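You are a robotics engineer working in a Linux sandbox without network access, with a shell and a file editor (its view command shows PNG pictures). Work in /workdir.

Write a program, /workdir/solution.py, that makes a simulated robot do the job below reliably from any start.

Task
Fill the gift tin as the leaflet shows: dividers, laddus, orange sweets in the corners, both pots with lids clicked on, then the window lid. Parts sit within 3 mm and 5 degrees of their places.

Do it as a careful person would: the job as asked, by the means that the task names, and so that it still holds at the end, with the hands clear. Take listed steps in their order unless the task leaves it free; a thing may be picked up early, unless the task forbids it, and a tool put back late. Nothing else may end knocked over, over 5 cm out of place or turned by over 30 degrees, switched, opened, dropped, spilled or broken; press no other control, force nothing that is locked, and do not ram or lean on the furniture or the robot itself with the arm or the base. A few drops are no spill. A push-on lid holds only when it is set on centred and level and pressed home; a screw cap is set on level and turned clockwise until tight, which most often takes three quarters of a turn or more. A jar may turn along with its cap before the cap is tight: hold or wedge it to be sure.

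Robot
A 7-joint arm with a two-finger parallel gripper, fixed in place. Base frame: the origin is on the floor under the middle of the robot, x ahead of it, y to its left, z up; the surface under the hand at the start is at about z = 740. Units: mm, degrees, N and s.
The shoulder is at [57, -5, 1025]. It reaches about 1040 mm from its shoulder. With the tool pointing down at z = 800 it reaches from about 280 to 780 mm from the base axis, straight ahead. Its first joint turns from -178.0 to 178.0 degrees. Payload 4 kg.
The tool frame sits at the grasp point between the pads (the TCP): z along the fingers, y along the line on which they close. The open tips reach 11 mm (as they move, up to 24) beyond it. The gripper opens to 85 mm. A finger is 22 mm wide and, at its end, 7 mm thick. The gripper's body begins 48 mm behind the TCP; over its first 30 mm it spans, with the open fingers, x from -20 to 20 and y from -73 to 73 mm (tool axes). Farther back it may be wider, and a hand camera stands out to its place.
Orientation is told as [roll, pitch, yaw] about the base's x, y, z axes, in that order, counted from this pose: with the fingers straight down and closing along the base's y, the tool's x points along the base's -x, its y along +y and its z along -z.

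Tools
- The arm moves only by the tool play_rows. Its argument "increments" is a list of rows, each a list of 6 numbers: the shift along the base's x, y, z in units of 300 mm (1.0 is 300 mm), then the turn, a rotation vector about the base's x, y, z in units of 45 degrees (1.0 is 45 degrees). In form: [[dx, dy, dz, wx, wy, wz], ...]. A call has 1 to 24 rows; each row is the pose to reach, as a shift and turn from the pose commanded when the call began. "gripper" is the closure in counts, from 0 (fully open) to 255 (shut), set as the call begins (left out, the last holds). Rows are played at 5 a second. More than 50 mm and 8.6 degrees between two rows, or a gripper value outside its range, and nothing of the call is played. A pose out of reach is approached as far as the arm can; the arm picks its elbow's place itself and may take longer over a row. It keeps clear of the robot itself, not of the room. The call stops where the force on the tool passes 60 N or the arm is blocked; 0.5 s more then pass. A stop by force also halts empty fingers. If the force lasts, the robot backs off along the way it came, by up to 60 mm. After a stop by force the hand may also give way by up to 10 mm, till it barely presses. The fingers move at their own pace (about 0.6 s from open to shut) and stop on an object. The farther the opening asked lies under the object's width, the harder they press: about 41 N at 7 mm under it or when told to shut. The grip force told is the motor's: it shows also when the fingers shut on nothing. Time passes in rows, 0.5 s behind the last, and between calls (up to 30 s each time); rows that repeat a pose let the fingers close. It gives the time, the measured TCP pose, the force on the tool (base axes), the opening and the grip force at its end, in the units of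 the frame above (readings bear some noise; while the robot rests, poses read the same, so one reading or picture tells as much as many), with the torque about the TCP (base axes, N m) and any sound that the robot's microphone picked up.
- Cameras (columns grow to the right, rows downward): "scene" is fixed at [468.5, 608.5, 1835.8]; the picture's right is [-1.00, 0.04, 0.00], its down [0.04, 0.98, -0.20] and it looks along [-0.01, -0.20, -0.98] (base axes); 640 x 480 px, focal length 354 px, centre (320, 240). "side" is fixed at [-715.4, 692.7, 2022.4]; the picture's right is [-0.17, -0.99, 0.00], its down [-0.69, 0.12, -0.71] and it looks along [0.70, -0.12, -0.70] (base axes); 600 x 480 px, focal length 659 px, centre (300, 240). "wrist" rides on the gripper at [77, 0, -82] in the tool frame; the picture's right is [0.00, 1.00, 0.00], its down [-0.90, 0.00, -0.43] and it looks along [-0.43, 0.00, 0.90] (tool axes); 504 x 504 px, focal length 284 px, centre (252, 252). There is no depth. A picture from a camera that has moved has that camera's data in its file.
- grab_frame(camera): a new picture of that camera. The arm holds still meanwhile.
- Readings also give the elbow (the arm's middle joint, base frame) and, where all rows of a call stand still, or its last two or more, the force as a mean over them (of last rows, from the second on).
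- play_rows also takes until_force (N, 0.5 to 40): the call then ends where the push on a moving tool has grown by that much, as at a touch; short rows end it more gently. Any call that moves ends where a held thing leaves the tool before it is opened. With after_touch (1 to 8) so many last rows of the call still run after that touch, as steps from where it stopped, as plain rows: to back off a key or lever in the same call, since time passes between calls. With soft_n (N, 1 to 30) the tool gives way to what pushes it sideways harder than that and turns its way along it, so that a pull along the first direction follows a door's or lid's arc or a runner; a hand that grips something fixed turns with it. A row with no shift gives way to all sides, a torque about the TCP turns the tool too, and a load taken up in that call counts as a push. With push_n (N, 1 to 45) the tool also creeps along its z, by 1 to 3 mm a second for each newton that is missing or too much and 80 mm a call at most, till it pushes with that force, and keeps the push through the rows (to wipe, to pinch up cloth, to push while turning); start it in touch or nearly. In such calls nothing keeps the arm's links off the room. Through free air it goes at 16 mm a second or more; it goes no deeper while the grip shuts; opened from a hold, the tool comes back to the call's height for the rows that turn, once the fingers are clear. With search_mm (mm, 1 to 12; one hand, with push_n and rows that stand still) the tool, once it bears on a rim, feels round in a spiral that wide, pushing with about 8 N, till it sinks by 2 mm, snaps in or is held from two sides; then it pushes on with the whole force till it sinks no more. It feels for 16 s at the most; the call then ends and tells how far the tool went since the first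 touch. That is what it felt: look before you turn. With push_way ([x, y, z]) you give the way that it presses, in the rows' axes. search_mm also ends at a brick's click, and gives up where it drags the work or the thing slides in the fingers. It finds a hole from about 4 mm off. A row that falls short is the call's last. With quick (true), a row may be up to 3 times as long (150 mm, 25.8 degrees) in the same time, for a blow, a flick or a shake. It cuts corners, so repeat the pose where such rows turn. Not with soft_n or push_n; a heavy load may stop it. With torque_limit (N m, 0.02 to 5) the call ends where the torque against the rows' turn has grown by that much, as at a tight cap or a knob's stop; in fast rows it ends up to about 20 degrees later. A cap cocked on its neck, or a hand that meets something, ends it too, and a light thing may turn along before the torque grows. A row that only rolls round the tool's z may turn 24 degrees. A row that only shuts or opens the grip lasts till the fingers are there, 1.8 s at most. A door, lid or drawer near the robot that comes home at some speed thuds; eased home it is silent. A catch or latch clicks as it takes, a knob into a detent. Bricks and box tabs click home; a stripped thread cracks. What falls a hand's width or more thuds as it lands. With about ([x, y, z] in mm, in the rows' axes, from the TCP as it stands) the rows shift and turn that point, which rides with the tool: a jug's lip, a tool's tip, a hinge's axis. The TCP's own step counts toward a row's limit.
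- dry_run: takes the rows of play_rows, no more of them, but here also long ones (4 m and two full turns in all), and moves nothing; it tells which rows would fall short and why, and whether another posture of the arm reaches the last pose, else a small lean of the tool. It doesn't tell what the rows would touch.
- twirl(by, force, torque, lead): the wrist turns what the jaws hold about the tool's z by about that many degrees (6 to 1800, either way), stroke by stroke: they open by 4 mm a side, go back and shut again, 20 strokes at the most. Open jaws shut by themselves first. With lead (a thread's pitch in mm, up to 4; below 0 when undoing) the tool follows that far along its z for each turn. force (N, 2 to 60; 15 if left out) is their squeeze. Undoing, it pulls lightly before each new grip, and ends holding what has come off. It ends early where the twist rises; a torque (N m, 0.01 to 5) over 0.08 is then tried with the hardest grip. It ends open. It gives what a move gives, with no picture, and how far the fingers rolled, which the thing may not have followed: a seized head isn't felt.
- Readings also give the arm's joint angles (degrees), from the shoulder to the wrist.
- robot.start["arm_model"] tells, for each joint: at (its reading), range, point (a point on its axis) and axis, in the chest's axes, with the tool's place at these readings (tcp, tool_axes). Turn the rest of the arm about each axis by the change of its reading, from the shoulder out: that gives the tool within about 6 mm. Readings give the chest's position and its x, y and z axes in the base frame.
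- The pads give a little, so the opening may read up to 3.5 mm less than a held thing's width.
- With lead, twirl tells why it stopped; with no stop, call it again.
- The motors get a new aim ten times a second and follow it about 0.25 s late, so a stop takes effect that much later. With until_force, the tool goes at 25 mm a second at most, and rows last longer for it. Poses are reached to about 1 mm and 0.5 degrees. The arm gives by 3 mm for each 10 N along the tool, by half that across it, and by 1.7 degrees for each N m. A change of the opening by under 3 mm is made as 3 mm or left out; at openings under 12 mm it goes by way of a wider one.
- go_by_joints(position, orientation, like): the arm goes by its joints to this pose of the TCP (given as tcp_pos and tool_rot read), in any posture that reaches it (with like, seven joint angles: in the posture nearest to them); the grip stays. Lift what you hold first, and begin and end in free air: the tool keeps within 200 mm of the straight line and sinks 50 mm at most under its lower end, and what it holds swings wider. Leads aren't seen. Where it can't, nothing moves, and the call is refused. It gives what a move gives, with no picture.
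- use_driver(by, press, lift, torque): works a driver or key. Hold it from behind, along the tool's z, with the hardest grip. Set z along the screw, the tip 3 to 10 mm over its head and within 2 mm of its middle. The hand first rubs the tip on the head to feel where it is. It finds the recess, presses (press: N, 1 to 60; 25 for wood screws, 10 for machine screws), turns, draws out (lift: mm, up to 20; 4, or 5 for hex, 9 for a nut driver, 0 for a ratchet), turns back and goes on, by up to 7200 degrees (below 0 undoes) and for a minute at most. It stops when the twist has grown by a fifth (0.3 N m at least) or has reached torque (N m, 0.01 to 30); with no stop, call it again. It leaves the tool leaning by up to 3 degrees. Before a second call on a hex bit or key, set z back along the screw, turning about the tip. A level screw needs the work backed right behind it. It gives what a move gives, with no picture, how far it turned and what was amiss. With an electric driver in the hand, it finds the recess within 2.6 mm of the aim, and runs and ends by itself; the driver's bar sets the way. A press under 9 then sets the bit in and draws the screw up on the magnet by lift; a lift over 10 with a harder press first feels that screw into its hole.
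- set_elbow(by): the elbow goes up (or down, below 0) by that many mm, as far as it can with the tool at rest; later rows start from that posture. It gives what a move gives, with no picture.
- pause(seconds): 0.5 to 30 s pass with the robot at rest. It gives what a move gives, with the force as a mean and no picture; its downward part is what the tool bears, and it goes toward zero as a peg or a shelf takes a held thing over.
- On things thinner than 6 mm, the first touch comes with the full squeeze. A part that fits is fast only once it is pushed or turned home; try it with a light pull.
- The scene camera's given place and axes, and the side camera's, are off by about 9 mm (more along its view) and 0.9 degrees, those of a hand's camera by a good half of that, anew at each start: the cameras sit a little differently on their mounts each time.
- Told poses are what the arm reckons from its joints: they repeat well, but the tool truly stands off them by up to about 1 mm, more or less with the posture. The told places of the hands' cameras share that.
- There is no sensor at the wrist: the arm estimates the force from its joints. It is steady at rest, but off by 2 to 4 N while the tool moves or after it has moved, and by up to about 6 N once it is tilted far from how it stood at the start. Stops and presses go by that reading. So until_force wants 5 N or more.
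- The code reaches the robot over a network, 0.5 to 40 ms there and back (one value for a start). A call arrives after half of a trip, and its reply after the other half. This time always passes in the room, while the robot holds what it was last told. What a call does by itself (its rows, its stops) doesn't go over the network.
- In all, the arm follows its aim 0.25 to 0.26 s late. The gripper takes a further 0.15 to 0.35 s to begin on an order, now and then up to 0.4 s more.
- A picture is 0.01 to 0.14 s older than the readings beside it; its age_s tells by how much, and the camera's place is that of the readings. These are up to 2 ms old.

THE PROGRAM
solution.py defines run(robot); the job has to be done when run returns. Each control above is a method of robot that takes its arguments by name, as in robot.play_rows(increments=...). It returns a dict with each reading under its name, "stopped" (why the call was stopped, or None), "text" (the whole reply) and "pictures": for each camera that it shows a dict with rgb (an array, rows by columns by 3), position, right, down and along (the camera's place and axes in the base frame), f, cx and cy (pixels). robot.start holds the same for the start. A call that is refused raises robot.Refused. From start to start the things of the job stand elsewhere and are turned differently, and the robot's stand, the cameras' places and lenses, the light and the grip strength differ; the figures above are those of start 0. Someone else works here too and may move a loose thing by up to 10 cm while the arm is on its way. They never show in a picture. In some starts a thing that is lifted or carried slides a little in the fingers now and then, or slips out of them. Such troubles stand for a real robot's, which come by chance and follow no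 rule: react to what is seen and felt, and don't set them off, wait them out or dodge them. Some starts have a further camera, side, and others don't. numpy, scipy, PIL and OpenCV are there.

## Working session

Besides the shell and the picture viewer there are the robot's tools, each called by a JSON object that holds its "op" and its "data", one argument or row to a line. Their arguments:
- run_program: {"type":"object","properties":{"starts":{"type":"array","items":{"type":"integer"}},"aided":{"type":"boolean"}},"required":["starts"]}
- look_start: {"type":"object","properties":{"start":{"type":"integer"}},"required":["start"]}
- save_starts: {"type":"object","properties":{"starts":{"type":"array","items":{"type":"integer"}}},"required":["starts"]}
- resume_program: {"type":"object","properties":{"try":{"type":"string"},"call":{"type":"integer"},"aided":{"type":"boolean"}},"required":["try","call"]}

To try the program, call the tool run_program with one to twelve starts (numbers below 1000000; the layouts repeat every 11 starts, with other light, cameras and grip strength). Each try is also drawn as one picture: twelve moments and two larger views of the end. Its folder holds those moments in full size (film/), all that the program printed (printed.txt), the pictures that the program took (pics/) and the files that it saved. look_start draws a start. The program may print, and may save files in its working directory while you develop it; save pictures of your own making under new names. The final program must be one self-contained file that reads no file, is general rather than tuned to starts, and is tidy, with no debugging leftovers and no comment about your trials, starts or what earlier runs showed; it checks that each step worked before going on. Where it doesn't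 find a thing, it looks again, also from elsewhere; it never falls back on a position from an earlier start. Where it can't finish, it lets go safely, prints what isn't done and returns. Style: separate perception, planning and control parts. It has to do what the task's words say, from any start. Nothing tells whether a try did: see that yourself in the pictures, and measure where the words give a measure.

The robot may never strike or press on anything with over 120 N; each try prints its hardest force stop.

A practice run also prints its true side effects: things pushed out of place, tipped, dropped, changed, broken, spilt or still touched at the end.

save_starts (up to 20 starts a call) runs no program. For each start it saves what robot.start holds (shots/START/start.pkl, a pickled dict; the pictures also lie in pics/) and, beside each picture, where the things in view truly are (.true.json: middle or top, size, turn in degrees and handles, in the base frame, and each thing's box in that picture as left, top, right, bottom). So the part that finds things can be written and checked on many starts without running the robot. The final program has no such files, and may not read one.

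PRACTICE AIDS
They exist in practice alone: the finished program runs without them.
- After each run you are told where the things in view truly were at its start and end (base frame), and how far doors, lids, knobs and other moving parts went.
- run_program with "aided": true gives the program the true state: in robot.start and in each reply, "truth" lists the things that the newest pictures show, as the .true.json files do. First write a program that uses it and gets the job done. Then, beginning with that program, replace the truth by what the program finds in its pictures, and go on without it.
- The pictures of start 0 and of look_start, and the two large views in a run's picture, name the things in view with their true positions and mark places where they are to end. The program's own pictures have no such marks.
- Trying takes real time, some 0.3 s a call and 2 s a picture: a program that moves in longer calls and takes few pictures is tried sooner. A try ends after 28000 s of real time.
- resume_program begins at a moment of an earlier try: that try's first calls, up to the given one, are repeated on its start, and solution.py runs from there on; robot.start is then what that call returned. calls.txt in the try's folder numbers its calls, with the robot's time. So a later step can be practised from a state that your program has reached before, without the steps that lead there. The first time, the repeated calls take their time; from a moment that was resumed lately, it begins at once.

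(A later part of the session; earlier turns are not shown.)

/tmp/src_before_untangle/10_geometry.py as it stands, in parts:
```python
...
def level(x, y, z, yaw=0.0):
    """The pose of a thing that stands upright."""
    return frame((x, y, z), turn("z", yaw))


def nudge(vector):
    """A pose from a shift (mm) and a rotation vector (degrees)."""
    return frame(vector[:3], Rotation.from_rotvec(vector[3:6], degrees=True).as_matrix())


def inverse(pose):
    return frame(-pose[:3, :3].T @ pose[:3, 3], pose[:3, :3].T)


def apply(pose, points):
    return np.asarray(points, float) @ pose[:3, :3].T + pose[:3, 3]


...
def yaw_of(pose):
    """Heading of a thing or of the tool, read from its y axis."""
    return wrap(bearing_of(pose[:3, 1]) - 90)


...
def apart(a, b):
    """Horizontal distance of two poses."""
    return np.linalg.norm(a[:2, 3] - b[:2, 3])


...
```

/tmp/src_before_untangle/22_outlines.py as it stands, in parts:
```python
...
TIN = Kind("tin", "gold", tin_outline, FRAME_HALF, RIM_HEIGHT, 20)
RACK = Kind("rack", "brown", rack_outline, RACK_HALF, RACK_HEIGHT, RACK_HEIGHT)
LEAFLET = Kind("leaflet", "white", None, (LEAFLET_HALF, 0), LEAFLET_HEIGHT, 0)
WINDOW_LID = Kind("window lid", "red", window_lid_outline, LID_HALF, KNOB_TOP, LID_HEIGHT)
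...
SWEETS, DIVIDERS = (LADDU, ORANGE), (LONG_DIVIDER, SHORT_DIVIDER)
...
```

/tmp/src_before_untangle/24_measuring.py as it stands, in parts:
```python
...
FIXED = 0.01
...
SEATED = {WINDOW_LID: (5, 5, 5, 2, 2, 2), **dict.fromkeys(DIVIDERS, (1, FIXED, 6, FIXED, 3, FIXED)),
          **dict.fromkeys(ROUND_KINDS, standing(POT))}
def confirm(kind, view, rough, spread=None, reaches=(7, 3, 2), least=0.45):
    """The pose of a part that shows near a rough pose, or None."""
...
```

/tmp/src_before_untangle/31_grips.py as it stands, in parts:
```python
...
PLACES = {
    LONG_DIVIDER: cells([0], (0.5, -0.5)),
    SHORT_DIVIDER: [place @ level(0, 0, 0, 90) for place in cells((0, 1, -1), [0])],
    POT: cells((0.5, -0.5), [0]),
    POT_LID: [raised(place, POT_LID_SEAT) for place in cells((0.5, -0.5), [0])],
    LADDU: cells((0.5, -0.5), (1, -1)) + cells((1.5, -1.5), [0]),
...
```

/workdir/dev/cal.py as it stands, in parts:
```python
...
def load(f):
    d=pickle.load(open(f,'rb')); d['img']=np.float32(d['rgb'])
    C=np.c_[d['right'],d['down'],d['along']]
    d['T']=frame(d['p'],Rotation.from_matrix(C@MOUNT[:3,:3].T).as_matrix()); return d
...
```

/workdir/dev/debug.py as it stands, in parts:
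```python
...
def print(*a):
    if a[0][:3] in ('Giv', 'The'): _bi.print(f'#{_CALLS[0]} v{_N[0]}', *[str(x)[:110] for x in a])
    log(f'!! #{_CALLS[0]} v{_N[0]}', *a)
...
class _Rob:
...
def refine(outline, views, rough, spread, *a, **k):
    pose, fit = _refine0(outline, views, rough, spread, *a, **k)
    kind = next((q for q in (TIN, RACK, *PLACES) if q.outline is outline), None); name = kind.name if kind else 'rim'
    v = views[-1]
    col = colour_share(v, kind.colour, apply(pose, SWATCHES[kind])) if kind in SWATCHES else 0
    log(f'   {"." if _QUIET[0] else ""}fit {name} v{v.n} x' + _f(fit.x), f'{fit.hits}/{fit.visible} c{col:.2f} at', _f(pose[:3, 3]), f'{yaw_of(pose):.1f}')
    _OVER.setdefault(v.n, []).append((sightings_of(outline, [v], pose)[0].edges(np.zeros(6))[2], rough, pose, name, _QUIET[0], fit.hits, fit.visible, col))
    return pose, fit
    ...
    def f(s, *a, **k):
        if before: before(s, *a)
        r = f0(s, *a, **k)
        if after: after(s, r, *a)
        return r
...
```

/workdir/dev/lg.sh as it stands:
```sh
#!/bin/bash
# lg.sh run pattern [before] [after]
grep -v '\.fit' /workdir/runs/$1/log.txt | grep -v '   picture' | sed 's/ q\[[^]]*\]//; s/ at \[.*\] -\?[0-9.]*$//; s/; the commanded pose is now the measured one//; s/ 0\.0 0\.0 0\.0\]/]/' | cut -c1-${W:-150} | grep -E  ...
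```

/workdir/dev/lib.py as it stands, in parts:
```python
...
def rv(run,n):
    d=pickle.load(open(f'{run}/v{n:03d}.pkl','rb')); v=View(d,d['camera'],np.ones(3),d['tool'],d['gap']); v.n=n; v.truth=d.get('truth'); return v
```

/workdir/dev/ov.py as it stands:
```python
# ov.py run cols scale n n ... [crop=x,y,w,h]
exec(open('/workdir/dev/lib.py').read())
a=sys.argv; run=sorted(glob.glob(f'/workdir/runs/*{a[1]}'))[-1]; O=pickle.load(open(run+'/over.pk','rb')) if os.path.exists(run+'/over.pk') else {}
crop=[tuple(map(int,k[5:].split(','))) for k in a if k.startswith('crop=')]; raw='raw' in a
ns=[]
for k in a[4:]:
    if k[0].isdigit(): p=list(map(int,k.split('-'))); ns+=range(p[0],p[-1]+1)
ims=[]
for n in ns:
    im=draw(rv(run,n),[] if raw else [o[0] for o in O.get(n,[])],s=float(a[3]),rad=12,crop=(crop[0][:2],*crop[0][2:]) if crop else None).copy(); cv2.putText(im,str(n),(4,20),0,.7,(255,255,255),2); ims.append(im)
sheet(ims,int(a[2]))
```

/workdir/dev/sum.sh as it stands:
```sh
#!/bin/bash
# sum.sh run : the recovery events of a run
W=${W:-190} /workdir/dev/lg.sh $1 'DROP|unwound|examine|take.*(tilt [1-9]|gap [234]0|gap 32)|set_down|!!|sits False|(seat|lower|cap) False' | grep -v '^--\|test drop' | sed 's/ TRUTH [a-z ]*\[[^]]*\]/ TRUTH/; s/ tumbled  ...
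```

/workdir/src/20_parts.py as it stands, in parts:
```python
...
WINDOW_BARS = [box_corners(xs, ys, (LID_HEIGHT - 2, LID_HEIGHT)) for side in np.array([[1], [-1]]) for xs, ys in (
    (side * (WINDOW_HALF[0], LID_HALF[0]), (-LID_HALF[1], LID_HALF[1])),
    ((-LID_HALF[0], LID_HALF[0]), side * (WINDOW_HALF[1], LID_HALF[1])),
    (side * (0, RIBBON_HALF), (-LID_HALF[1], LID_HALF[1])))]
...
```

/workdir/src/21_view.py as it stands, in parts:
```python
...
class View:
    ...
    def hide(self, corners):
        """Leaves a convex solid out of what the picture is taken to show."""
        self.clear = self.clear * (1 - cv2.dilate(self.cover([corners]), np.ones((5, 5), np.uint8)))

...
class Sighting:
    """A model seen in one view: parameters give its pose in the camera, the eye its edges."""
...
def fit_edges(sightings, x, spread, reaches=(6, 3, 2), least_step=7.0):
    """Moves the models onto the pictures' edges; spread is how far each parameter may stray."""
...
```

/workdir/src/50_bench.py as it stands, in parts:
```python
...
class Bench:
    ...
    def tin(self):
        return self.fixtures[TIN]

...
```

```bash
cd /workdir; cat > dev/s5.py <<'E'
exec(open('/workdir/dev/lib.py').read())
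import re
KN={k.name:k for k in (TIN,RACK,LEAFLET,*PLACES)}
def tin_by_dividers(view, tin, dividers):
    def in_camera(place, x):
        return inverse(view.camera) @ tin @ nudge(x) @ place
    sightings = [Sighting(view, kind.outline, partial(in_camera, place), view.clear) for kind, place in dividers]
    fit = fit_edges(sightings, np.zeros(6), np.array([2, 2, FIXED, FIXED, FIXED, 0.5]), (5, 3, 2))
    return tin @ nudge(fit.x), fit
for d in sorted(glob.glob('/workdir/runs/03[01]*')+glob.glob('/workdir/runs/028*')):
    log=open(d+'/log.txt').read()
    if 'filled and' not in log: continue
    n=int(re.findall(r'picture (\d+) wrist',log)[-1]); v=rv(d,n); T=v.truth
    st=pickle.load(open(max(glob.glob(d+'/state_*.pk'),key=lambda f:int(f.split('_')[-1][:-3])),'rb')); tin=st['fixtures']['tin']
    lid=confirm(WINDOW_LID,v,tin@PLACES[WINDOW_LID][0],SEATED[WINDOW_LID])
    for bar in WINDOW_BARS: v.hide(apply(lid,bar))
    new,fit=tin_by_dividers(v,tin,[(k,p) for k in DIVIDERS for p in PLACES[k]])
    div=[t for t in T if 'divider' in t['name']]; c=np.mean([t['centre'][:2] for t in div],0)
    tt=level(*c,0,yaw_of(new)); out=[]
    for kind in SWEETS:
        for pl in PLACES[kind]:
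            p=confirm(kind,v,new@pl); tp=(tt@pl)[:2,3]
            tr=min(np.linalg.norm(np.array(t['centre'][:2])-tp) for t in T if 'centre' in t and 'divider' not in t['name'])
            out.append(f'{tr:.1f}/'+('-' if p is None else f'{apart(p,new@pl):.1f}'))
    print(d[14:],fit.x[[0,1,5]],f'{fit.hits}/{fit.visible}','err old',(tin[:2,3]-c).round(1),'new',(new[:2,3]-c).round(1),*out)
E
python dev/s5.py
```

```text
028_start45 [-0.31  0.13 -0.01] 205/276 err old [-0.7 -0.5] new [-0.8 -0.8] 0.6/- 0.6/0.5 0.5/- 0.7/0.1 0.7/1.0 0.6/0.8 1.6/- 0.8/- 0.6/- 2.3/-
028_start46 [1.54 0.16 0.25] 159/269 err old [ 0.3 -1.6] new [ 0.2 -0. ] 3.8/4.7 6.3/5.9 3.8/5.1 6.2/6.2 4.8/5.4 4.8/5.0 1.8/- 5.2/5.4 0.2/- 6.2/-
028_start47 [-0.21 -0.1  -0.  ] 208/276 err old [-0.4  0.3] new [-0.3  0.1] 0.5/0.8 0.6/1.1 1.0/0.8 0.6/0.2 0.5/0.9 0.9/0.8 1.7/- 1.0/- 0.8/- 1.7/-
028_start48 [ 0.06  0.67 -0.03] 211/278 err old [-0.   0.1] new [-0.5 -0.3] 0.5/0.9 1.1/1.3 0.6/0.3 0.2/0.9 0.8/1.4 0.4/0.2 1.1/- 1.1/0.8 1.1/- 1.1/-
028_start49 [0.45 1.97 0.03] 215/279 err old [1.8 1.1] new [0.1 0. ] 0.8/0.6 0.7/1.0 0.1/0.8 2.1/1.9 0.7/0.8 1.1/1.0 0.9/- 0.6/1.7 1.0/- 0.9/-
030_start44 [ 0.17  0.06 -0.11] 177/280 err old [0.2 0. ] new [0.  0.1] 1.7/1.6 0.8/0.8 0.2/0.5 1.1/1.3 1.4/1.6 0.2/0.7 2.5/- 0.7/1.0 0.0/- 0.3/-
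030_start50 [ 0.07 -0.51 -0.21] 209/279 err old [-0.6 -0.2] new [-0.1 -0.2] 0.6/0.8 0.6/0.4 0.4/0.7 1.4/0.5 0.7/0.9 0.4/0.5 1.8/- 1.5/2.5 0.8/- 0.5/0.7
030_start51 [ 0.14 -0.69 -0.15] 199/280 err old [-0.3  1.2] new [0.4 1.3] 0.4/0.7 0.8/1.4 1.0/1.5 0.8/0.6 0.3/1.1 1.1/0.9 1.3/1.4 1.4/1.8 1.2/1.6 0.8/0.3
030_start52 [ 0.2  -0.49  0.05] 207/278 err old [-1.   0.1] new [-0.5  0.3] 1.2/1.3 0.4/0.5 1.1/0.7 0.4/0.4 0.5/1.1 1.2/1.5 1.2/- 1.0/1.6 0.4/- 1.2/1.9
030_start53 [-0.32 -0.71 -0.03] 179/280 err old [-0.4 -1.1] new [ 0.3 -0.9] 1.0/1.6 0.5/0.5 1.0/0.7 1.4/0.9 1.1/1.6 1.1/1.1 1.0/- 1.2/1.5 0.8/- 1.2/0.9
030_start54 [ 0.36 -0.23 -0.05] 201/272 err old [-0.7 -0.3] new [-0.5  0. ] 0.7/0.6 0.6/0.4 1.4/1.1 0.6/0.7 1.6/0.9 0.6/0.4 0.7/- 0.7/0.9 0.9/- 0.8/1.6
031_start55 [-0.49 -0.91  0.1 ] 215/276 err old [-0.6 -0.6] new [ 0.4 -0.3] 3.5/3.0 1.5/1.0 1.4/1.8 2.3/1.6 2.1/2.0 2.4/1.8 2.0/- 4.2/3.6 2.2/- 2.5/-
031_start56 [-0.31 -0.45  0.01] 201/280 err old [-0.7  0.8] new [-0.2  0.5] 0.5/0.8 1.1/0.6 0.5/0.5 1.1/0.8 0.5/1.2 1.1/1.2 1.2/- 0.5/- 1.8/- 1.0/-
031_start57 [ 0.21 -0.38 -0.04] 200/278 err old [ 0.3 -0. ] new [0.7 0.2] 0.5/1.0 1.4/1.1 1.4/1.7 0.9/0.9 1.0/1.6 0.9/1.1 1.2/0.9 1.1/1.7 0.7/- 1.0/1.5
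031_start58 [ 0.2   0.02 -0.06] 221/279 err old [0.  0.4] new [0.  0.6] 0.9/0.8 0.9/0.7 0.5/0.8 0.5/0.8 0.5/1.0 2.6/1.9 1.9/- 1.3/- 1.0/- 0.5/1.2
031_start59 [-0.45  0.67 -0.25] 213/280 err old [ 0.6 -0.2] new [ 0.4 -1. ] 0.6/0.2 0.8/0.3 0.2/0.1 0.6/0.8 1.0/0.6 0.3/0.3 0.9/- 1.1/1.4 0.8/- 1.6/2.9
```

```bash
cd /workdir; W=200 dev/sum.sh 031_start60 | head -n 15; W=170 dev/lg.sh 031_start60 'examine laddu v75' 0 40 | cut -c1-170; python dev/ov.py 031_start60 3 0.66 6 75-80 raw
```

```text
DROP long [649 164 827]
examine long v13 [634 156 763] tilt 0 x 30 up 0 U TRUTH d[-0.8 -0.4 -1.2] tilt 0
DROP short [624 340 812]
examine short v31 [627 342 760] tilt 0 x -135 up -0 U TRUTH d[-0.8 0.2 -0.5] tilt 0
DROP laddu [529 373 848]
examine laddu v50 [536 354 770] tilt 104 x 180 up -36 T TRUTH d[-0.6 0.1 -2.4] tilt 102
take laddu cost 42.3 at [536 354 770] tilt 104 lean -12 roll -0 twist -66 rise 10.8 gap 40
!! #312 v53 Laddu: the fingers met something on the way down.
examine laddu v55 [536 354 770] tilt 105 x 180 up -36 T TRUTH d[-0.4 0.2 -2.5] tilt 102
take laddu cost 44.9 at [536 354 770] tilt 105 lean -12 roll -0 twist -86 rise 10.0 gap 40
set_down [848 226 746] tilt 27 lean 70 twist -0
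DROP laddu [726 292 857]
examine laddu v60 at [642 154 741] none
examine laddu v64 at [699 118 741] none
examine laddu v67 at [611 132 741] none
  examine laddu v75 [529.7 356.6 776.5] tilt 87 x -0 up -37 tumbled True TRUTH rava laddu [529.0, 357.0, 774.0] d[-0.7 0.4 -2.5] yaw 45.0 tilt 86
  rescue laddu 0
   #397 n=2 z=849.9 e[-0.4 0.8 0.0 0.0 0.0 -0.1] F[1 0 0] gap 85.1/85 g0 
   #398 n=10 z=1040.8 e[0.3 0.9 -0.2 0.1 0.1 -0.1] F[1 -1 0] gap 85.1/85 g0 
   #400 n=16 z=838.6 e[-0.5 0.0 -0.1 0.0 0.1 0.2] F[1 0 1] gap 52.5/52 g0 
   #401 n=15 until=7 z=796.5 e[0.4 0.8 2.8 0.2 -0.2 0.2] F[0 -2 6] gap 52.5/52 g1 
!! #401 v78 Laddu: the fingers met something on the way down.
  forget laddu [514.6 368.1 775.6]
   #402 n=3 z=796.5 e[0.2 0.4 0.0 0.2 -0.1 0.2] F[0 -2 6] gap 52.5/52 g0 
===== laddu 0 t=699
  search laddu [515 368 776]
   #403 n=3 z=829.3 e[-0.4 -0.2 -2.7 -0.1 0.2 0.1] F[1 -1 0] gap 52.5/52 g0 
   #404 n=1 z=832.0 e[0.0 0.2 0.0 -0.1 0.2 0.1] F[1 -1 -1] gap 52.5/52 g0 
   #405 n=13 z=977.4 e[0.0 -0.3 0.0 0.0 -0.3 0.0] F[2 -2 -1] gap 85.1/85 g0 
   #408 n=5 z=833.4 e[0.6 -0.6 0.1 0.2 0.2 -0.2] F[0 0 1] gap 85.1/85 g0 
   #411 n=3 z=833.4 e[0.6 -1.1 0.1 -0.3 0.2 0.0] F[1 0 1] gap 85.1/85 g0 
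   #414 n=3 z=833.8 e[-0.2 0.0 0.5 0.1 0.0 -0.1] F[2 -1 2] gap 85.1/85 g0 
   fit laddu v82 x[-0.1 -0.5 -1.4] 26/144 c0.55
  examine laddu v80 [529.8 356.8 776.5] tilt 88 x 143 up -43 tumbled True TRUTH rava laddu [529.0, 357.0, 774.0] d[-0.8 0.2 -2.5] yaw 45.0 tilt 86
  rescue laddu 0
   #417 n=2 z=850.2 e[0.0 -0.2 -0.1 0.1 0.0 -0.1] F[0 0 0] gap 85.1/85 g0 
   #418 n=10 z=1041.0 e[-0.7 0.0 0.0 -0.1 -0.2 -0.1] F[0 -1 0] gap 85.1/85 g0 
   #420 n=16 z=836.9 e[-0.3 -0.4 -0.7 0.0 -0.3 0.1] F[0 0 1] gap 52.5/52 g0 
   #421 n=15 until=7 z=792.2 e[-0.5 -0.6 -0.4 0.0 0.0 0.1] F[0 -1 0] gap 52.5/52 g0 
   #422 n=3 z=793.7 e[2.3 -0.8 1.2 0.2 0.0 -1.2] F[1 -2 4] gap 40.8/28 g38 
   #423 n=3 z=793.2 e[-1.3 0.0 0.3 0.1 0.0 0.4] F[1 0 2] gap 40.8/40 g4 
  take laddu cost 9.3 at [529.8 356.8 776.5] tilt 88 lean -24 roll -0 twist -76 rise 0.0 gap 40 spin 0.0 stretch 631 in hand [0.0 -4.5 17.6]
   #424 n=1 until=7 z=792.7 e[-1.4 -0.6 0.1 0.2 0.0 0.0] F[2 -2 1] gap 40.8/40 g4 
   #425 n=3 z=792.7 e[0.4 -0.5 0.0 0.1 0.2 -0.7] F[1 -5 1] gap 40.8/28 g38 
  set_down [848.1 226.1 741.6] tilt 3 lean 64 twist 0
   #426 n=3 z=824.6 e[0.9 -1.8 -3.8 -0.6 0.0 -0.5] F[3 -4 -4] gap 39.7/28 g37 
   #427 n=3 z=824.6 e[0.4 -0.1 0.0 -0.6 0.1 -0.5] F[-1 -2 0] gap 52.5/52 g0 
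  DROP laddu [532 346 825]
!! #427 v83 Laddu: test drop.
  forget laddu [512.6 363.6 741.0]
   #428 n=3 z=824.6 e[0.3 -0.1 0.0 -0.4 0.1 -0.3] F[-1 -2 0] gap 52.5/52 g0 
===== laddu 0 t=749
  search laddu [513 364 741]
   #429 n=2 z=835.9 e[-0.7 2.4 3.2 0.4 -0.1 0.8] F[1 -2 0] gap 52.5/52 g0 
   #430 n=1 z=832.2 e[-0.5 -0.1 -0.5 0.4 -0.1 0.3] F[-1 -1 0] gap 52.5/52 g0 
   #431 n=14 z=943.4 e[-0.4 -0.2 0.5 -0.2 -0.1 0.5] F[1 0 0] gap 85.1/85 g0 
```

View /tmp/m1.png

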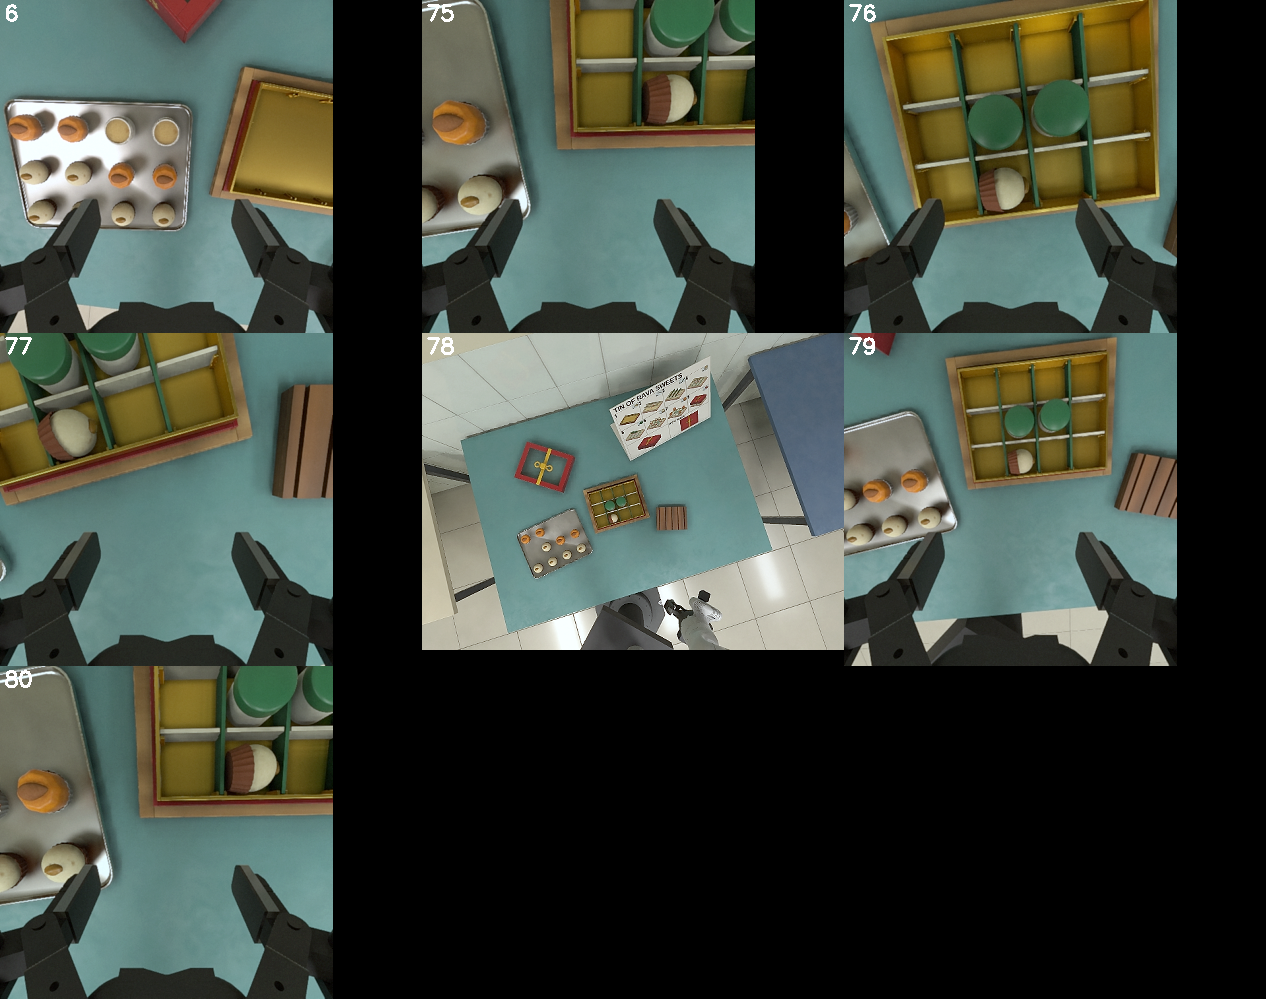

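```bash
cd /workdir; W=170 dev/lg.sh 031_start60 'examine laddu v50' 0 42 | cut -c1-150 | grep -v 'gap 85'; python - <<'E'
import pickle
for n in (47,50,55,75,80,85,99):
    T=pickle.load(open(f'/workdir/runs/031_start60/v{n:03d}.pkl','rb'))['truth']
    print(n,[(t['name'][:5],t['centre'],t.get('yaw'),t.get('tilt')) for t in T if 'divider' in t['name']])
E
grep -h 'take laddu\|take orange' -A3 runs/0[23]*/log.txt | grep -A3 'gap 40 \|tilt [1-9]' | grep 'take\|/28 ' | sed 's/ q\[[^]]*\]//; s/ at \[[^]]*\]//; s/spin.*//' | awk '/take/{printf "\n%s",$0} /#/{printf " %s",$0}' | sed 's/#[0-9]* n=3 z=[0-9.]*//g; s/  */ /g' | cut -c1-190 | grep 'tilt [1-9]'
```

```text
  examine laddu v50 [536.6 354.9 770.4] tilt 104 x 180 up -36 tumbled True TRUTH rava laddu [536.0, 355.0, 768.0] d[-0.6 0.1 -2.4] yaw 78.0 tilt 102
  rescue laddu 0
   #308 n=12 z=853.2 e[0.4 -0.1 -1.0 -0.4 0.0 0.0] F[0 -1 -2] gap 52.5/52 g0 
   #309 n=15 until=7 z=809.6 e[0.1 0.0 0.4 -0.2 0.0 -0.1] F[1 0 2] gap 52.5/52 g0 
   #310 n=3 z=809.6 e[0.0 -0.1 0.3 -0.2 -0.1 0.0] F[1 -1 0] gap 28.5/28 g0 
   #311 n=3 z=809.6 e[0.0 -0.1 0.2 -0.1 -0.1 0.0] F[1 -1 0] gap 40.3/40 g0 
  take laddu cost 42.3 at [536.6 354.9 770.4] tilt 104 lean -12 roll -0 twist -66 rise 10.8 gap 40 spin 0.0 stretch 633 in hand [-5.9 3.0 18.9]
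   #312 n=8 until=7 z=805.2 e[0.6 0.3 17.5 0.0 -0.4 0.0] F[0 -3 1] gap 40.3/40 g0 stopped in row 5: touch
!! #312 v53 Laddu: the fingers met something on the way down.
  forget laddu [521.8 365.9 775.2]
   #313 n=3 z=805.2 e[-0.3 -0.1 0.0 -0.2 0.2 0.0] F[1 -1 2] gap 40.3/41 g0 
===== laddu 0 t=561
  search laddu [522 366 775]
   #314 n=3 z=831.5 e[0.1 -0.1 -0.5 -0.1 0.1 0.0] F[1 0 1] gap 40.3/41 g0 
   fit laddu v57 x[-0.6 0.1 -1.9] 29/144 c0.56
  examine laddu v55 [536.4 354.8 770.5] tilt 105 x 180 up -36 tumbled True TRUTH rava laddu [536.0, 355.0, 768.0] d[-0.4 0.2 -2.5] yaw 78.0 tilt 102
  rescue laddu 0
   #330 n=16 z=842.5 e[0.4 0.1 -0.2 0.0 0.1 0.1] F[1 -2 0] gap 52.5/52 g0 
   #331 n=15 until=7 z=797.2 e[0.3 0.2 -0.5 0.0 0.1 0.1] F[0 -2 1] gap 52.5/52 g0 
   #332 n=3 z=800.4 e[1.1 0.9 2.8 0.2 -0.1 -0.4] F[2 0 4] gap 29.1/28 g1 
   #333 n=3 z=797.5 e[0.6 -0.5 -2.9 0.1 -0.1 0.2] F[1 -1 1] gap 39.7/40 g0 
  take laddu cost 44.9 at [536.4 354.8 770.5] tilt 105 lean -12 roll -0 twist -86 rise 10.0 gap 40 spin 0.0 stretch 600 in hand [-2.9 -6.0 18.2]
   #334 n=4 until=7 z=789.6 e[0.5 0.1 1.9 0.3 -0.1 0.1] F[0 -1 4] gap 40.8/40 g4 
   #335 n=3 z=789.7 e[0.2 0.2 0.1 -0.1 -0.2 0.4] F[2 0 4] gap 40.3/28 g37 
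  set_down [848.1 226.1 746.4] tilt 27 lean 70 twist -0
   #336 n=6 z=857.7 e[-0.5 -0.7 -2.1 -0.2 0.0 -0.4] F[1 0 0] gap 27.5/28 g0 
   #337 n=1 z=860.4 e[0.1 0.2 0.6 -0.2 0.0 -0.4] F[1 0 -1] gap 27.5/28 g0 
   #338 n=15 z=856.9 e[-0.5 0.4 0.0 -0.3 0.0 -0.4] F[1 0 1] gap 27.5/28 g0 
   #339 n=3 z=856.9 e[-0.3 0.2 0.0 -0.2 0.0 -0.2] F[1 0 1] gap 52.8/52 g0 
  DROP laddu [726 292 857]
!! #339 v58 Laddu: test drop.
  forget laddu [721.7 287.8 741.0]
   #340 n=3 z=856.9 e[-0.2 0.1 0.0 -0.1 0.0 -0.2] F[1 0 1] gap 52.8/52 g0 
===== laddu 0 t=612
  search laddu [722 288 741]
47 [('long ', [609.0, 397.0, 760.0], 135.0, 0), ('long ', [573.0, 361.0, 760.0], 135.0, 0), ('short', [627.0, 343.0, 760.0], 45.0, 0), ('short', [556.0, 415.0, 760.0], 45.0, 0), ('short', [591.0, 379.0, 760.0], 45.0, 0)]
50 [('long ', [610.0, 397.0, 760.0], 135.0, 0), ('long ', [573.0, 360.0, 760.0], 135.0, 0), ('short', [627.0, 343.0, 760.0], 45.0, 0), ('short', [556.0, 415.0, 760.0], 45.0, 0), ('short', [592.0, 379.0, 760.0], 45.0, 0)]
55 [('long ', [610.0, 397.0, 760.0], 135.0, 0), ('long ', [573.0, 360.0, 760.0], 135.0, 0), ('short', [627.0, 343.0, 760.0], 45.0, 0), ('short', [556.0, 415.0, 760.0], 45.0, 0), ('short', [592.0, 379.0, 760.0], 45.0, 0)]
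75 [('long ', [605.0, 394.0, 762.0], 135.0, 2), ('long ', [569.0, 359.0, 765.0], 135.0, 2), ('short', [623.0, 340.0, 764.0], 45.0, 2), ('short', [551.0, 413.0, 764.0], 45.0, 2), ('short', [587.0, 377.0, 764.0], 45.0, 2)]
80 [('long ', [605.0, 394.0, 762.0], 135.0, 2), ('long ', [569.0, 359.0, 765.0], 135.0, 2), ('short', [623.0, 340.0, 764.0], 45.0, 2), ('short', [551.0, 413.0, 764.0], 45.0, 2), ('short', [587.0, 377.0, 764.0], 45.0, 2)]
85 [('long ', [605.0, 391.0, 765.0], 137.0, 3), ('long ', [570.0, 354.0, 767.0], 138.0, 3), ('short', [625.0, 338.0, 767.0], 47.0, 3), ('short', [550.0, 407.0, 765.0], 47.0, 3), ('short', [588.0, 372.0, 766.0], 47.0, 3)]
99 [('long ', [604.0, 392.0, 765.0], 137.0, 3), ('long ', [569.0, 354.0, 767.0], 137.0, 3), ('short', [625.0, 338.0, 767.0], 47.0, 3), ('short', [549.0, 408.0, 765.0], 47.0, 3), ('short', [587.0, 373.0, 766.0], 47.0, 3)]
 take laddu cost 1.3 tilt 28 lean 0 roll -0 twist -90 rise 0.0 gap 52 e[-0.2 -0.4 -0.1 0.1 0.0 0.1] F[0 3 2] gap 36.8/28 g33 
 take laddu cost 1.0 tilt 5 lean 0 roll -0 twist 78 rise 0.0 gap 52 e[0.1 -0.2 0.2 0.1 0.0 -0.1] F[1 -1 2] gap 28.1/28 g0 
 take laddu cost 0.6 tilt 5 lean 0 roll -0 twist 49 rise 0.0 gap 52 e[-0.2 -0.7 0.5 0.3 -0.1 -0.1] F[1 1 0] gap 28.1/28 g0 
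 take laddu cost 0.3 tilt 7 lean 0 roll -0 twist -22 rise 0.0 gap 52 e[0.0 -0.1 -0.4 0.1 0.1 0.0] F[2 2 1] gap 28.4/28 g0 
 take laddu cost 0.2 tilt 6 lean 0 roll -0 twist 9 rise 0.0 gap 52 e[0.4 0.1 -0.2 0.0 -0.1 -0.1] F[2 1 1] gap 28.1/28 g0 
 take laddu cost 0.3 tilt 5 lean 0 roll -0 twist -11 rise 0.0 gap 52 e[0.0 0.1 -0.2 0.3 0.2 0.1] F[1 1 -1] gap 28.4/28 g0 
 take laddu cost 0.7 tilt 8 lean 0 roll -0 twist -42 rise 0.0 gap 52 e[0.5 -0.3 0.1 0.1 0.1 0.1] F[2 1 0] gap 28.4/28 g0 
 take laddu cost 0.2 tilt 3 lean 0 roll -0 twist -2 rise 0.0 gap 52 e[0.0 -0.1 0.0 0.0 0.1 0.3] F[0 1 -1] gap 28.4/28 g0 
 take laddu cost 0.8 tilt 7 lean 0 roll -0 twist -31 rise 0.0 gap 52 e[-0.1 -0.2 -0.1 0.0 -0.4 0.1] F[1 -1 1] gap 28.4/28 g0 
 take laddu cost 0.4 tilt 1 lean 0 roll -0 twist 18 rise 0.0 gap 52 e[0.7 0.1 0.3 0.1 -0.1 0.0] F[2 1 0] gap 28.4/28 g0 
 take laddu cost 0.6 tilt 5 lean 0 roll -0 twist -52 rise 0.0 gap 52 e[0.0 -0.5 -0.2 -0.2 0.0 0.1] F[1 0 1] gap 28.4/28 g0 
 take laddu cost 1.7 tilt 8 lean -12 roll -0 twist -31 rise 0.0 gap 52 e[-0.2 -0.3 0.1 0.2 -0.2 0.1] F[2 0 1] gap 28.4/28 g0 
 take laddu cost 0.2 tilt 10 lean 0 roll -0 twist -15 rise 0.0 gap 52 e[0.2 0.0 0.2 0.1 0.0 0.2] F[0 -2 1] gap 28.1/28 g0 
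 take laddu cost 0.1 tilt 9 lean 0 roll -0 twist 5 rise 0.0 gap 52 e[0.0 -0.2 0.3 -0.1 0.0 -0.1] F[2 1 2] gap 28.4/28 g0 
 take laddu cost 0.3 tilt 12 lean 0 roll -0 twist 15 rise 0.0 gap 52 e[0.5 0.0 0.1 -0.1 0.0 0.0] F[1 2 2] gap 28.1/28 g0 
 take laddu cost 0.2 tilt 7 lean 0 roll -0 twist -5 rise 0.0 gap 52 e[0.0 -0.1 0.2 0.0 0.1 0.2] F[0 1 3] gap 28.1/28 g0 
 take laddu cost 0.8 tilt 6 lean 0 roll -0 twist -25 rise 0.0 gap 52 e[0.0 -0.3 0.2 0.0 0.1 -0.1] F[2 1 2] gap 27.7/28 g0 
 take laddu cost 0.9 tilt 12 lean 0 roll -0 twist 25 rise 0.0 gap 52 e[-0.1 -0.5 0.1 -0.1 0.1 0.0] F[2 -1 1] gap 28.4/28 g0 
 take laddu cost 0.8 tilt 9 lean 0 roll -0 twist -34 rise 0.0 gap 52 e[0.0 0.6 -0.7 0.1 0.0 -0.1] F[0 0 2] gap 28.4/28 g0 
 take laddu cost 1.3 tilt 9 lean 0 roll -0 twist -45 rise 0.0 gap 52 e[-0.6 0.1 0.0 0.0 0.1 0.1] F[1 0 3] gap 28.4/28 g0 
 take laddu cost 1.4 tilt 8 lean -12 roll -0 twist 5 rise 0.0 gap 52 
 take laddu cost 1.4 tilt 11 lean -12 roll -0 twist -4 rise 0.0 gap 52 e[0.0 1.0 -0.7 -0.2 0.0 0.0] F[0 2 -1] gap 28.4/28 g0 
 take laddu cost 1.3 tilt 10 lean 12 roll -0 twist -4 rise 0.0 gap 52 e[0.0 0.1 0.0 0.1 0.0 -0.1] F[0 0 2] gap 28.4/28 g0 
 take laddu cost 0.5 tilt 1 lean 0 roll -0 twist 36 rise 0.0 gap 52 e[0.0 0.3 0.0 0.3 0.1 0.0] F[1 -1 2] gap 28.1/28 g0 
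 take laddu cost 1.5 tilt 11 lean -12 roll -0 twist -14 rise 0.0 gap 52 e[0.1 0.0 -0.1 0.1 -0.1 -0.2] F[1 0 2] gap 28.4/28 g0 
 take laddu cost 1.8 tilt 9 lean 12 roll -0 twist 6 rise 0.0 gap 52 e[0.0 0.4 -0.1 0.2 0.1 0.1] F[1 1 2] gap 27.7/28 g0 
 take laddu cost 1.6 tilt 11 lean 12 roll -0 twist -14 rise 0.0 gap 52 e[-0.3 0.0 -0.2 0.2 0.1 -0.1] F[0 0 3] gap 28.1/28 g0 
 take laddu cost 2.2 tilt 12 lean -12 roll -0 twist -24 rise 0.0 gap 52 e[0.1 -0.3 -0.1 0.1 0.0 -0.3] F[0 0 1] gap 28.4/28 g0 
 take laddu cost 2.4 tilt 13 lean 12 roll -0 twist -24 rise 0.0 gap 52 e[0.3 0.0 -0.6 -0.5 0.0 0.0] F[-1 1 3] gap 28.1/28 g0 
 take laddu cost 2.2 tilt 9 lean -12 roll -0 twist 16 rise 0.0 gap 52 e[0.1 -0.2 0.1 -0.2 -0.1 0.0] F[2 0 1] gap 28.4/28 g0 
 take laddu cost 1.7 tilt 8 lean 0 roll -0 twist -54 rise 0.0 gap 52 e[0.1 0.0 0.1 0.1 -0.1 -0.2] F[0 2 2] gap 28.4/28 g0 
 take laddu cost 1.8 tilt 10 lean 0 roll -0 twist 156 rise 0.0 gap 52 
 take laddu cost 32.9 tilt 100 lean -12 roll -0 twist 110 rise 8.4 gap 40 e[-0.1 0.1 -0.2 0.0 -0.1 0.1] F[1 0 3] gap 34.0/28 g17 
 take laddu cost 7.2 tilt 106 lean -24 roll -0 twist 95 rise 0.0 gap 52 
 take laddu cost 7.4 tilt 105 lean -24 roll -0 twist 105 rise 0.0 gap 52 
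 take laddu cost 8.5 tilt 105 lean -24 roll -0 twist 85 rise 0.0 gap 52 
 take laddu cost 11.0 tilt 105 lean -24 roll -0 twist 115 rise 0.0 gap 52 
 take laddu cost 15.2 tilt 109 lean -24 roll -0 twist 83 rise 0.0 gap 52 
 take laddu cost 21.5 tilt 78 lean 0 roll -0 twist -122 rise 8.7 gap 52 
 take laddu cost 22.6 tilt 81 lean 0 roll -0 twist -112 rise 9.0 gap 52 
 take orange sweet cost 1.5 tilt 27 lean 0 roll -0 twist 88 rise 0.0 gap 52 e[0.0 -0.1 -0.2 -0.1 0.1 0.4] F[2 -1 0] gap 37.7/28 g33 
 take orange sweet cost 48.7 tilt 107 lean 12 roll -0 twist -47 rise 0.0 gap 52 e[-0.3 -0.3 0.2 -0.1 0.0 0.0] F[1 -1 1] gap 38.0/28 g26 
 take orange sweet cost 87.1 tilt 99 lean 48 roll -0 twist 23 rise 0.0 gap 52 e[0.0 -0.2 -0.3 0.0 0.1 -0.1] F[0 -3 1] gap 37.5/28 g24 
 take orange sweet cost 77.4 tilt 100 lean 36 roll -0 twist 4 rise 0.0 gap 40 e[0.7 -0.4 0.1 0.0 0.1 0.0] F[1 -2 1] gap 37.3/28 g24 
 take orange sweet cost 68.1 tilt 91 lean 36 roll -0 twist -28 rise 0.0 gap 40 e[0.4 0.3 0.0 0.0 0.3 0.0] F[-2 -2 0] gap 36.3/28 g23 
 take orange sweet cost 71.5 tilt 100 lean 36 roll -0 twist 7 rise 0.0 gap 52 e[0.2 0.1 0.0 -0.1 0.1 0.0] F[-2 0 1] gap 37.3/28 g30 
 take orange sweet cost 45.9 tilt 93 lean 24 roll -0 twist -17 rise 0.0 gap 52 e[0.4 0.1 0.8 -0.1 -0.1 0.0] F[0 -2 2] gap 36.3/28 g23 
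 take orange sweet cost 33.8 tilt 107 lean 12 roll -0 twist -47 rise 0.0 gap 52 e[0.2 0.0 -0.1 0.0 0.2 0.0] F[0 -2 2] gap 38.0/28 g25 
 take orange sweet cost 7.0 tilt 109 lean -24 roll -0 twist 5 rise 0.0 gap 52 e[0.1 -0.1 0.1 -0.1 0.1 0.0] F[1 -1 2] gap 37.5/28 g24 
 take orange sweet cost 16.0 tilt 83 lean 12 roll -0 twist 27 rise 0.0 gap 52 e[0.2 0.2 0.2 0.0 0.0 -0.1] F[-2 -2 0] gap 37.1/28 g39 
 take laddu cost 70.9 tilt 160 lean -24 roll -0 twist 65 rise 0.0 gap 52 e[0.5 -0.1 -0.2 0.1 0.0 0.0] F[0 0 0] gap 38.0/28 g30 
 take laddu cost 32.8 tilt 82 lean 24 roll -0 twist 6 rise 0.0 gap 52 e[0.0 0.2 0.7 0.1 0.0 0.0] F[-1 0 0] gap 37.2/28 g35 
 take laddu cost 33.7 tilt 107 lean 24 roll -0 twist 16 rise 0.0 gap 52 e[0.1 -0.3 0.7 -0.1 0.1 -0.1] F[-2 1 2] gap 37.2/28 g36 
 take laddu cost 6.4 tilt 107 lean -24 roll -0 twist -8 rise 0.0 gap 52 e[0.0 0.0 0.3 -0.1 -0.1 0.0] F[0 -1 1] gap 38.0/28 g30 
 take laddu cost 4.6 tilt 83 lean -12 roll -0 twist 155 rise 0.0 gap 52 e[0.5 0.1 0.1 0.0 -0.2 0.0] F[0 -1 0] gap 36.8/28 g35 
 take laddu cost 5.1 tilt 90 lean -24 roll -0 twist 145 rise 0.0 gap 52 
 take orange sweet cost 43.8 tilt 139 lean -24 roll -0 twist 85 rise 0.0 gap 52 e[0.1 0.5 0.1 0.2 0.1 0.0] F[0 -1 1] gap 37.7/28 g35 
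 take orange sweet cost 113.0 tilt 176 lean -24 roll -0 twist -41 rise 8.8 gap 52 
 take orange sweet cost 32.6 tilt 90 lean 24 roll -0 twist -0 rise 0.0 gap 52 e[0.2 -0.1 0.2 0.1 0.2 0.0] F[-1 0 -1] gap 36.8/28 g35 
 take orange sweet cost 2.4 tilt 90 lean -24 roll -0 twist 0 rise 0.0 gap 52 e[-0.4 0.2 -0.1 0.0 0.2 -0.1] F[0 1 1] gap 36.8/28 g35 
 take laddu cost 42.3 tilt 104 lean -12 roll -0 twist -66 rise 10.8 gap 40 
 take laddu cost 44.9 tilt 105 lean -12 roll -0 twist -86 rise 10.0 gap 40 e[0.2 0.2 0.1 -0.1 -0.2 0.4] F[2 0 4] gap 40.3/28 g37 
 take laddu cost 9.3 tilt 88 lean -24 roll -0 twist -76 rise 0.0 gap 40 e[0.4 -0.5 0.0 0.1 0.2 -0.7] F[1 -5 1] gap 40.8/28 g38 
```

```bash
cd /workdir; sed -n '/^def rim_outline/,/^def window_lid_outline/p' src/22_outlines.py; sed -n '/^@dataclass(frozen=True/,$p' src/22_outlines.py; cat dev/sub.py; python - <<'E'
exec(open('/workdir/dev/lib.py').read())
import re
for d,ns in (('031_start60',(49,54,59,74,76,79,84,89,98)),('028_start44',range(30,57,3))):
    d='/workdir/runs/'+d
    st=pickle.load(open(min(glob.glob(d+'/state_*.pk'),key=lambda f:int(f.split('_')[-1][:-3])),'rb')); tin=st['fixtures']['tin']
    for n in ns:
        v=rv(d,n)
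        if v.tool is None: continue
        p,fit=refine(rim_outline,[v],tin,(5,5,3,2,2,2),(9,5,3,2))
        p2,f2=refine(rim_outline,[v],tin,(1,1,FIXED,FIXED,FIXED,.4),(6,3,2))
        print(d[-11:],n,fit.x.round(1),fit.hits,fit.visible,'|',f2.x[[0,1,5]].round(1),f2.hits,f2.visible)
E
```

```text
def rim_outline(eye):
    return np.vstack([TIN_INNER_RIM[facing(TIN_INNER_RIM, eye) > 15], TIN_OUTER_RIM])


def tin_outline(eye):
    """The tin's rim and the wooden frame in which it stands with a little play."""
    beyond = -facing(FRAME_TOP, eye)
    return np.vstack([rim_outline(eye), FRAME_TOP[(beyond > 5) & (beyond < 0.9 * (eye[2] - FRAME_HEIGHT))]])


def rack_outline(eye):
    return block(RACK_HALF, RACK_HEIGHT, WARMER, eye)


def window_lid_outline(eye):
@dataclass(frozen=True)
class Kind:
    """A kind of thing: how it looks, its half sizes, and the height at which it shows its colour."""

    name: str
    colour: str
    outline: object
    half: tuple
    height: float
    shows_at: float
    is_round: bool = False


TIN = Kind("tin", "gold", tin_outline, FRAME_HALF, RIM_HEIGHT, 20)
RACK = Kind("rack", "brown", rack_outline, RACK_HALF, RACK_HEIGHT, RACK_HEIGHT)
LEAFLET = Kind("leaflet", "white", None, (LEAFLET_HALF, 0), LEAFLET_HEIGHT, 0)
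WINDOW_LID = Kind("window lid", "red", window_lid_outline, LID_HALF, KNOB_TOP, LID_HEIGHT)
LONG_DIVIDER = Kind("long divider", "ivory", partial(divider_outline, 101.5, PALER), (101.5, 1.5), 20, 20)
SHORT_DIVIDER = Kind("short divider", "green", partial(divider_outline, 76.0, GREENER), (76.0, 1.5), 20, 20)
POT = Kind("pot", "powder", pot_outline, (20, 20), 32, 30, True)
POT_LID = Kind("pot lid", "green", partial(silhouette, POT_LID_BODY, GREENER), (20.8, 20.8), 8.6, 6, True)
LADDU = Kind("laddu", "cream", partial(silhouette, LADDU_BODY, CREAMIER), (19, 19), 38, 20, True)
ORANGE = Kind("orange sweet", "orange", partial(silhouette, ORANGE_BODY, REDDER), (19, 19), 37, 24, True)
SWEETS, DIVIDERS = (LADDU, ORANGE), (LONG_DIVIDER, SHORT_DIVIDER)
ROUND_KINDS = (POT, POT_LID) + SWEETS
def sub(f,a,b,n=1):
    import glob
    f=glob.glob(f'/workdir/src/{f}*')[0] if f[0].isdigit() else f
    t=open(f).read(); assert t.count(a)>=1,(f,a); assert n==0 or t.count(a)==n,(f,a,t.count(a)); open(f,'w').write(t.replace(a,b))
031_start60 49 [ 0.1 -0.9  0.1  0.  -0.1 -0.1] 190 192 | [ 0.1 -0.9 -0.1] 189 192
031_start60 54 [ 0.1 -0.5  0.2  0.1 -0.3 -0.1] 184 192 | [ 0.  -0.6 -0.1] 183 192
031_start60 59 [-0.2  5.2  3.8  2.4  0.1  0.1] 117 118 | [ 0.8  3.7 -0.2] 68 117
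031_start60 74 [ 0.9  5.   3.8  2.2 -0.2 -0.1] 181 189 | [ 2.1  3.8 -0.6] 106 190
031_start60 76 [ 0.8  5.8  4.6  0.8  1.4 -0.8] 135 170 | [ 2.6 -0.3 -1.2] 52 169
031_start60 79 [ 1.2  4.9  4.4  2.3 -0.5 -0. ] 182 192 | [ 1.8  3.4 -0.4] 109 192
031_start60 84 [-2.3  6.4 13.6  2.9 -5.9  1.9] 136 184 | [-1.5  0.9 -1.1] 29 188
031_start60 89 [-2.1  7.6  6.7  2.3  0.7  2. ] 167 192 | [-0.6  4.3  1.5] 80 192
031_start60 98 [-1.9 -0.1  0.3  1.  -0.4  2.3] 17 25 | [-2.4 -0.1  0.5] 4 26
028_start44 30 [ 0.8  0.5 -0.3 -0.2 -0.2 -0.3] 146 164 | [ 0.8  0.5 -0.3] 144 163
028_start44 33 [ 0.9  0.4 -0.3  0.1 -0.1 -0.1] 137 160 | [ 1.   0.4 -0.1] 142 161
028_start44 36 [ 0.7  1.1 -0.2 -0.7  0.1 -0. ] 67 85 | [0.6 0.9 0. ] 71 85
028_start44 39 [ 0.3  0.5 -0.3 -0.1 -0.  -0.6] 173 192 | [ 0.2  0.5 -0.5] 174 192
028_start44 42 [-0.   0.6 -0.6 -0.  -0.  -0.5] 64 75 | [ 0.1  0.3 -0.5] 79 96
028_start44 45 [ 7.   0.8  2.9 -0.3 -1.8 -0.4] 158 192 | [-1.1  0.7 -0.5] 81 192
028_start44 48 [ 7.3  0.7  3.3 -0.4 -1.2 -0.2] 151 192 | [-1.   0.5 -0.3] 78 192
028_start44 51 [ 7.3  0.5  3.1 -0.4 -1.8 -0.4] 154 192 | [-0.9  0.9 -0.1] 72 192
028_start44 54 [ 7.2  1.   3.3 -0.3 -1.3 -0.2] 151 192 | [-1.1  1.5  0.1] 70 192
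```

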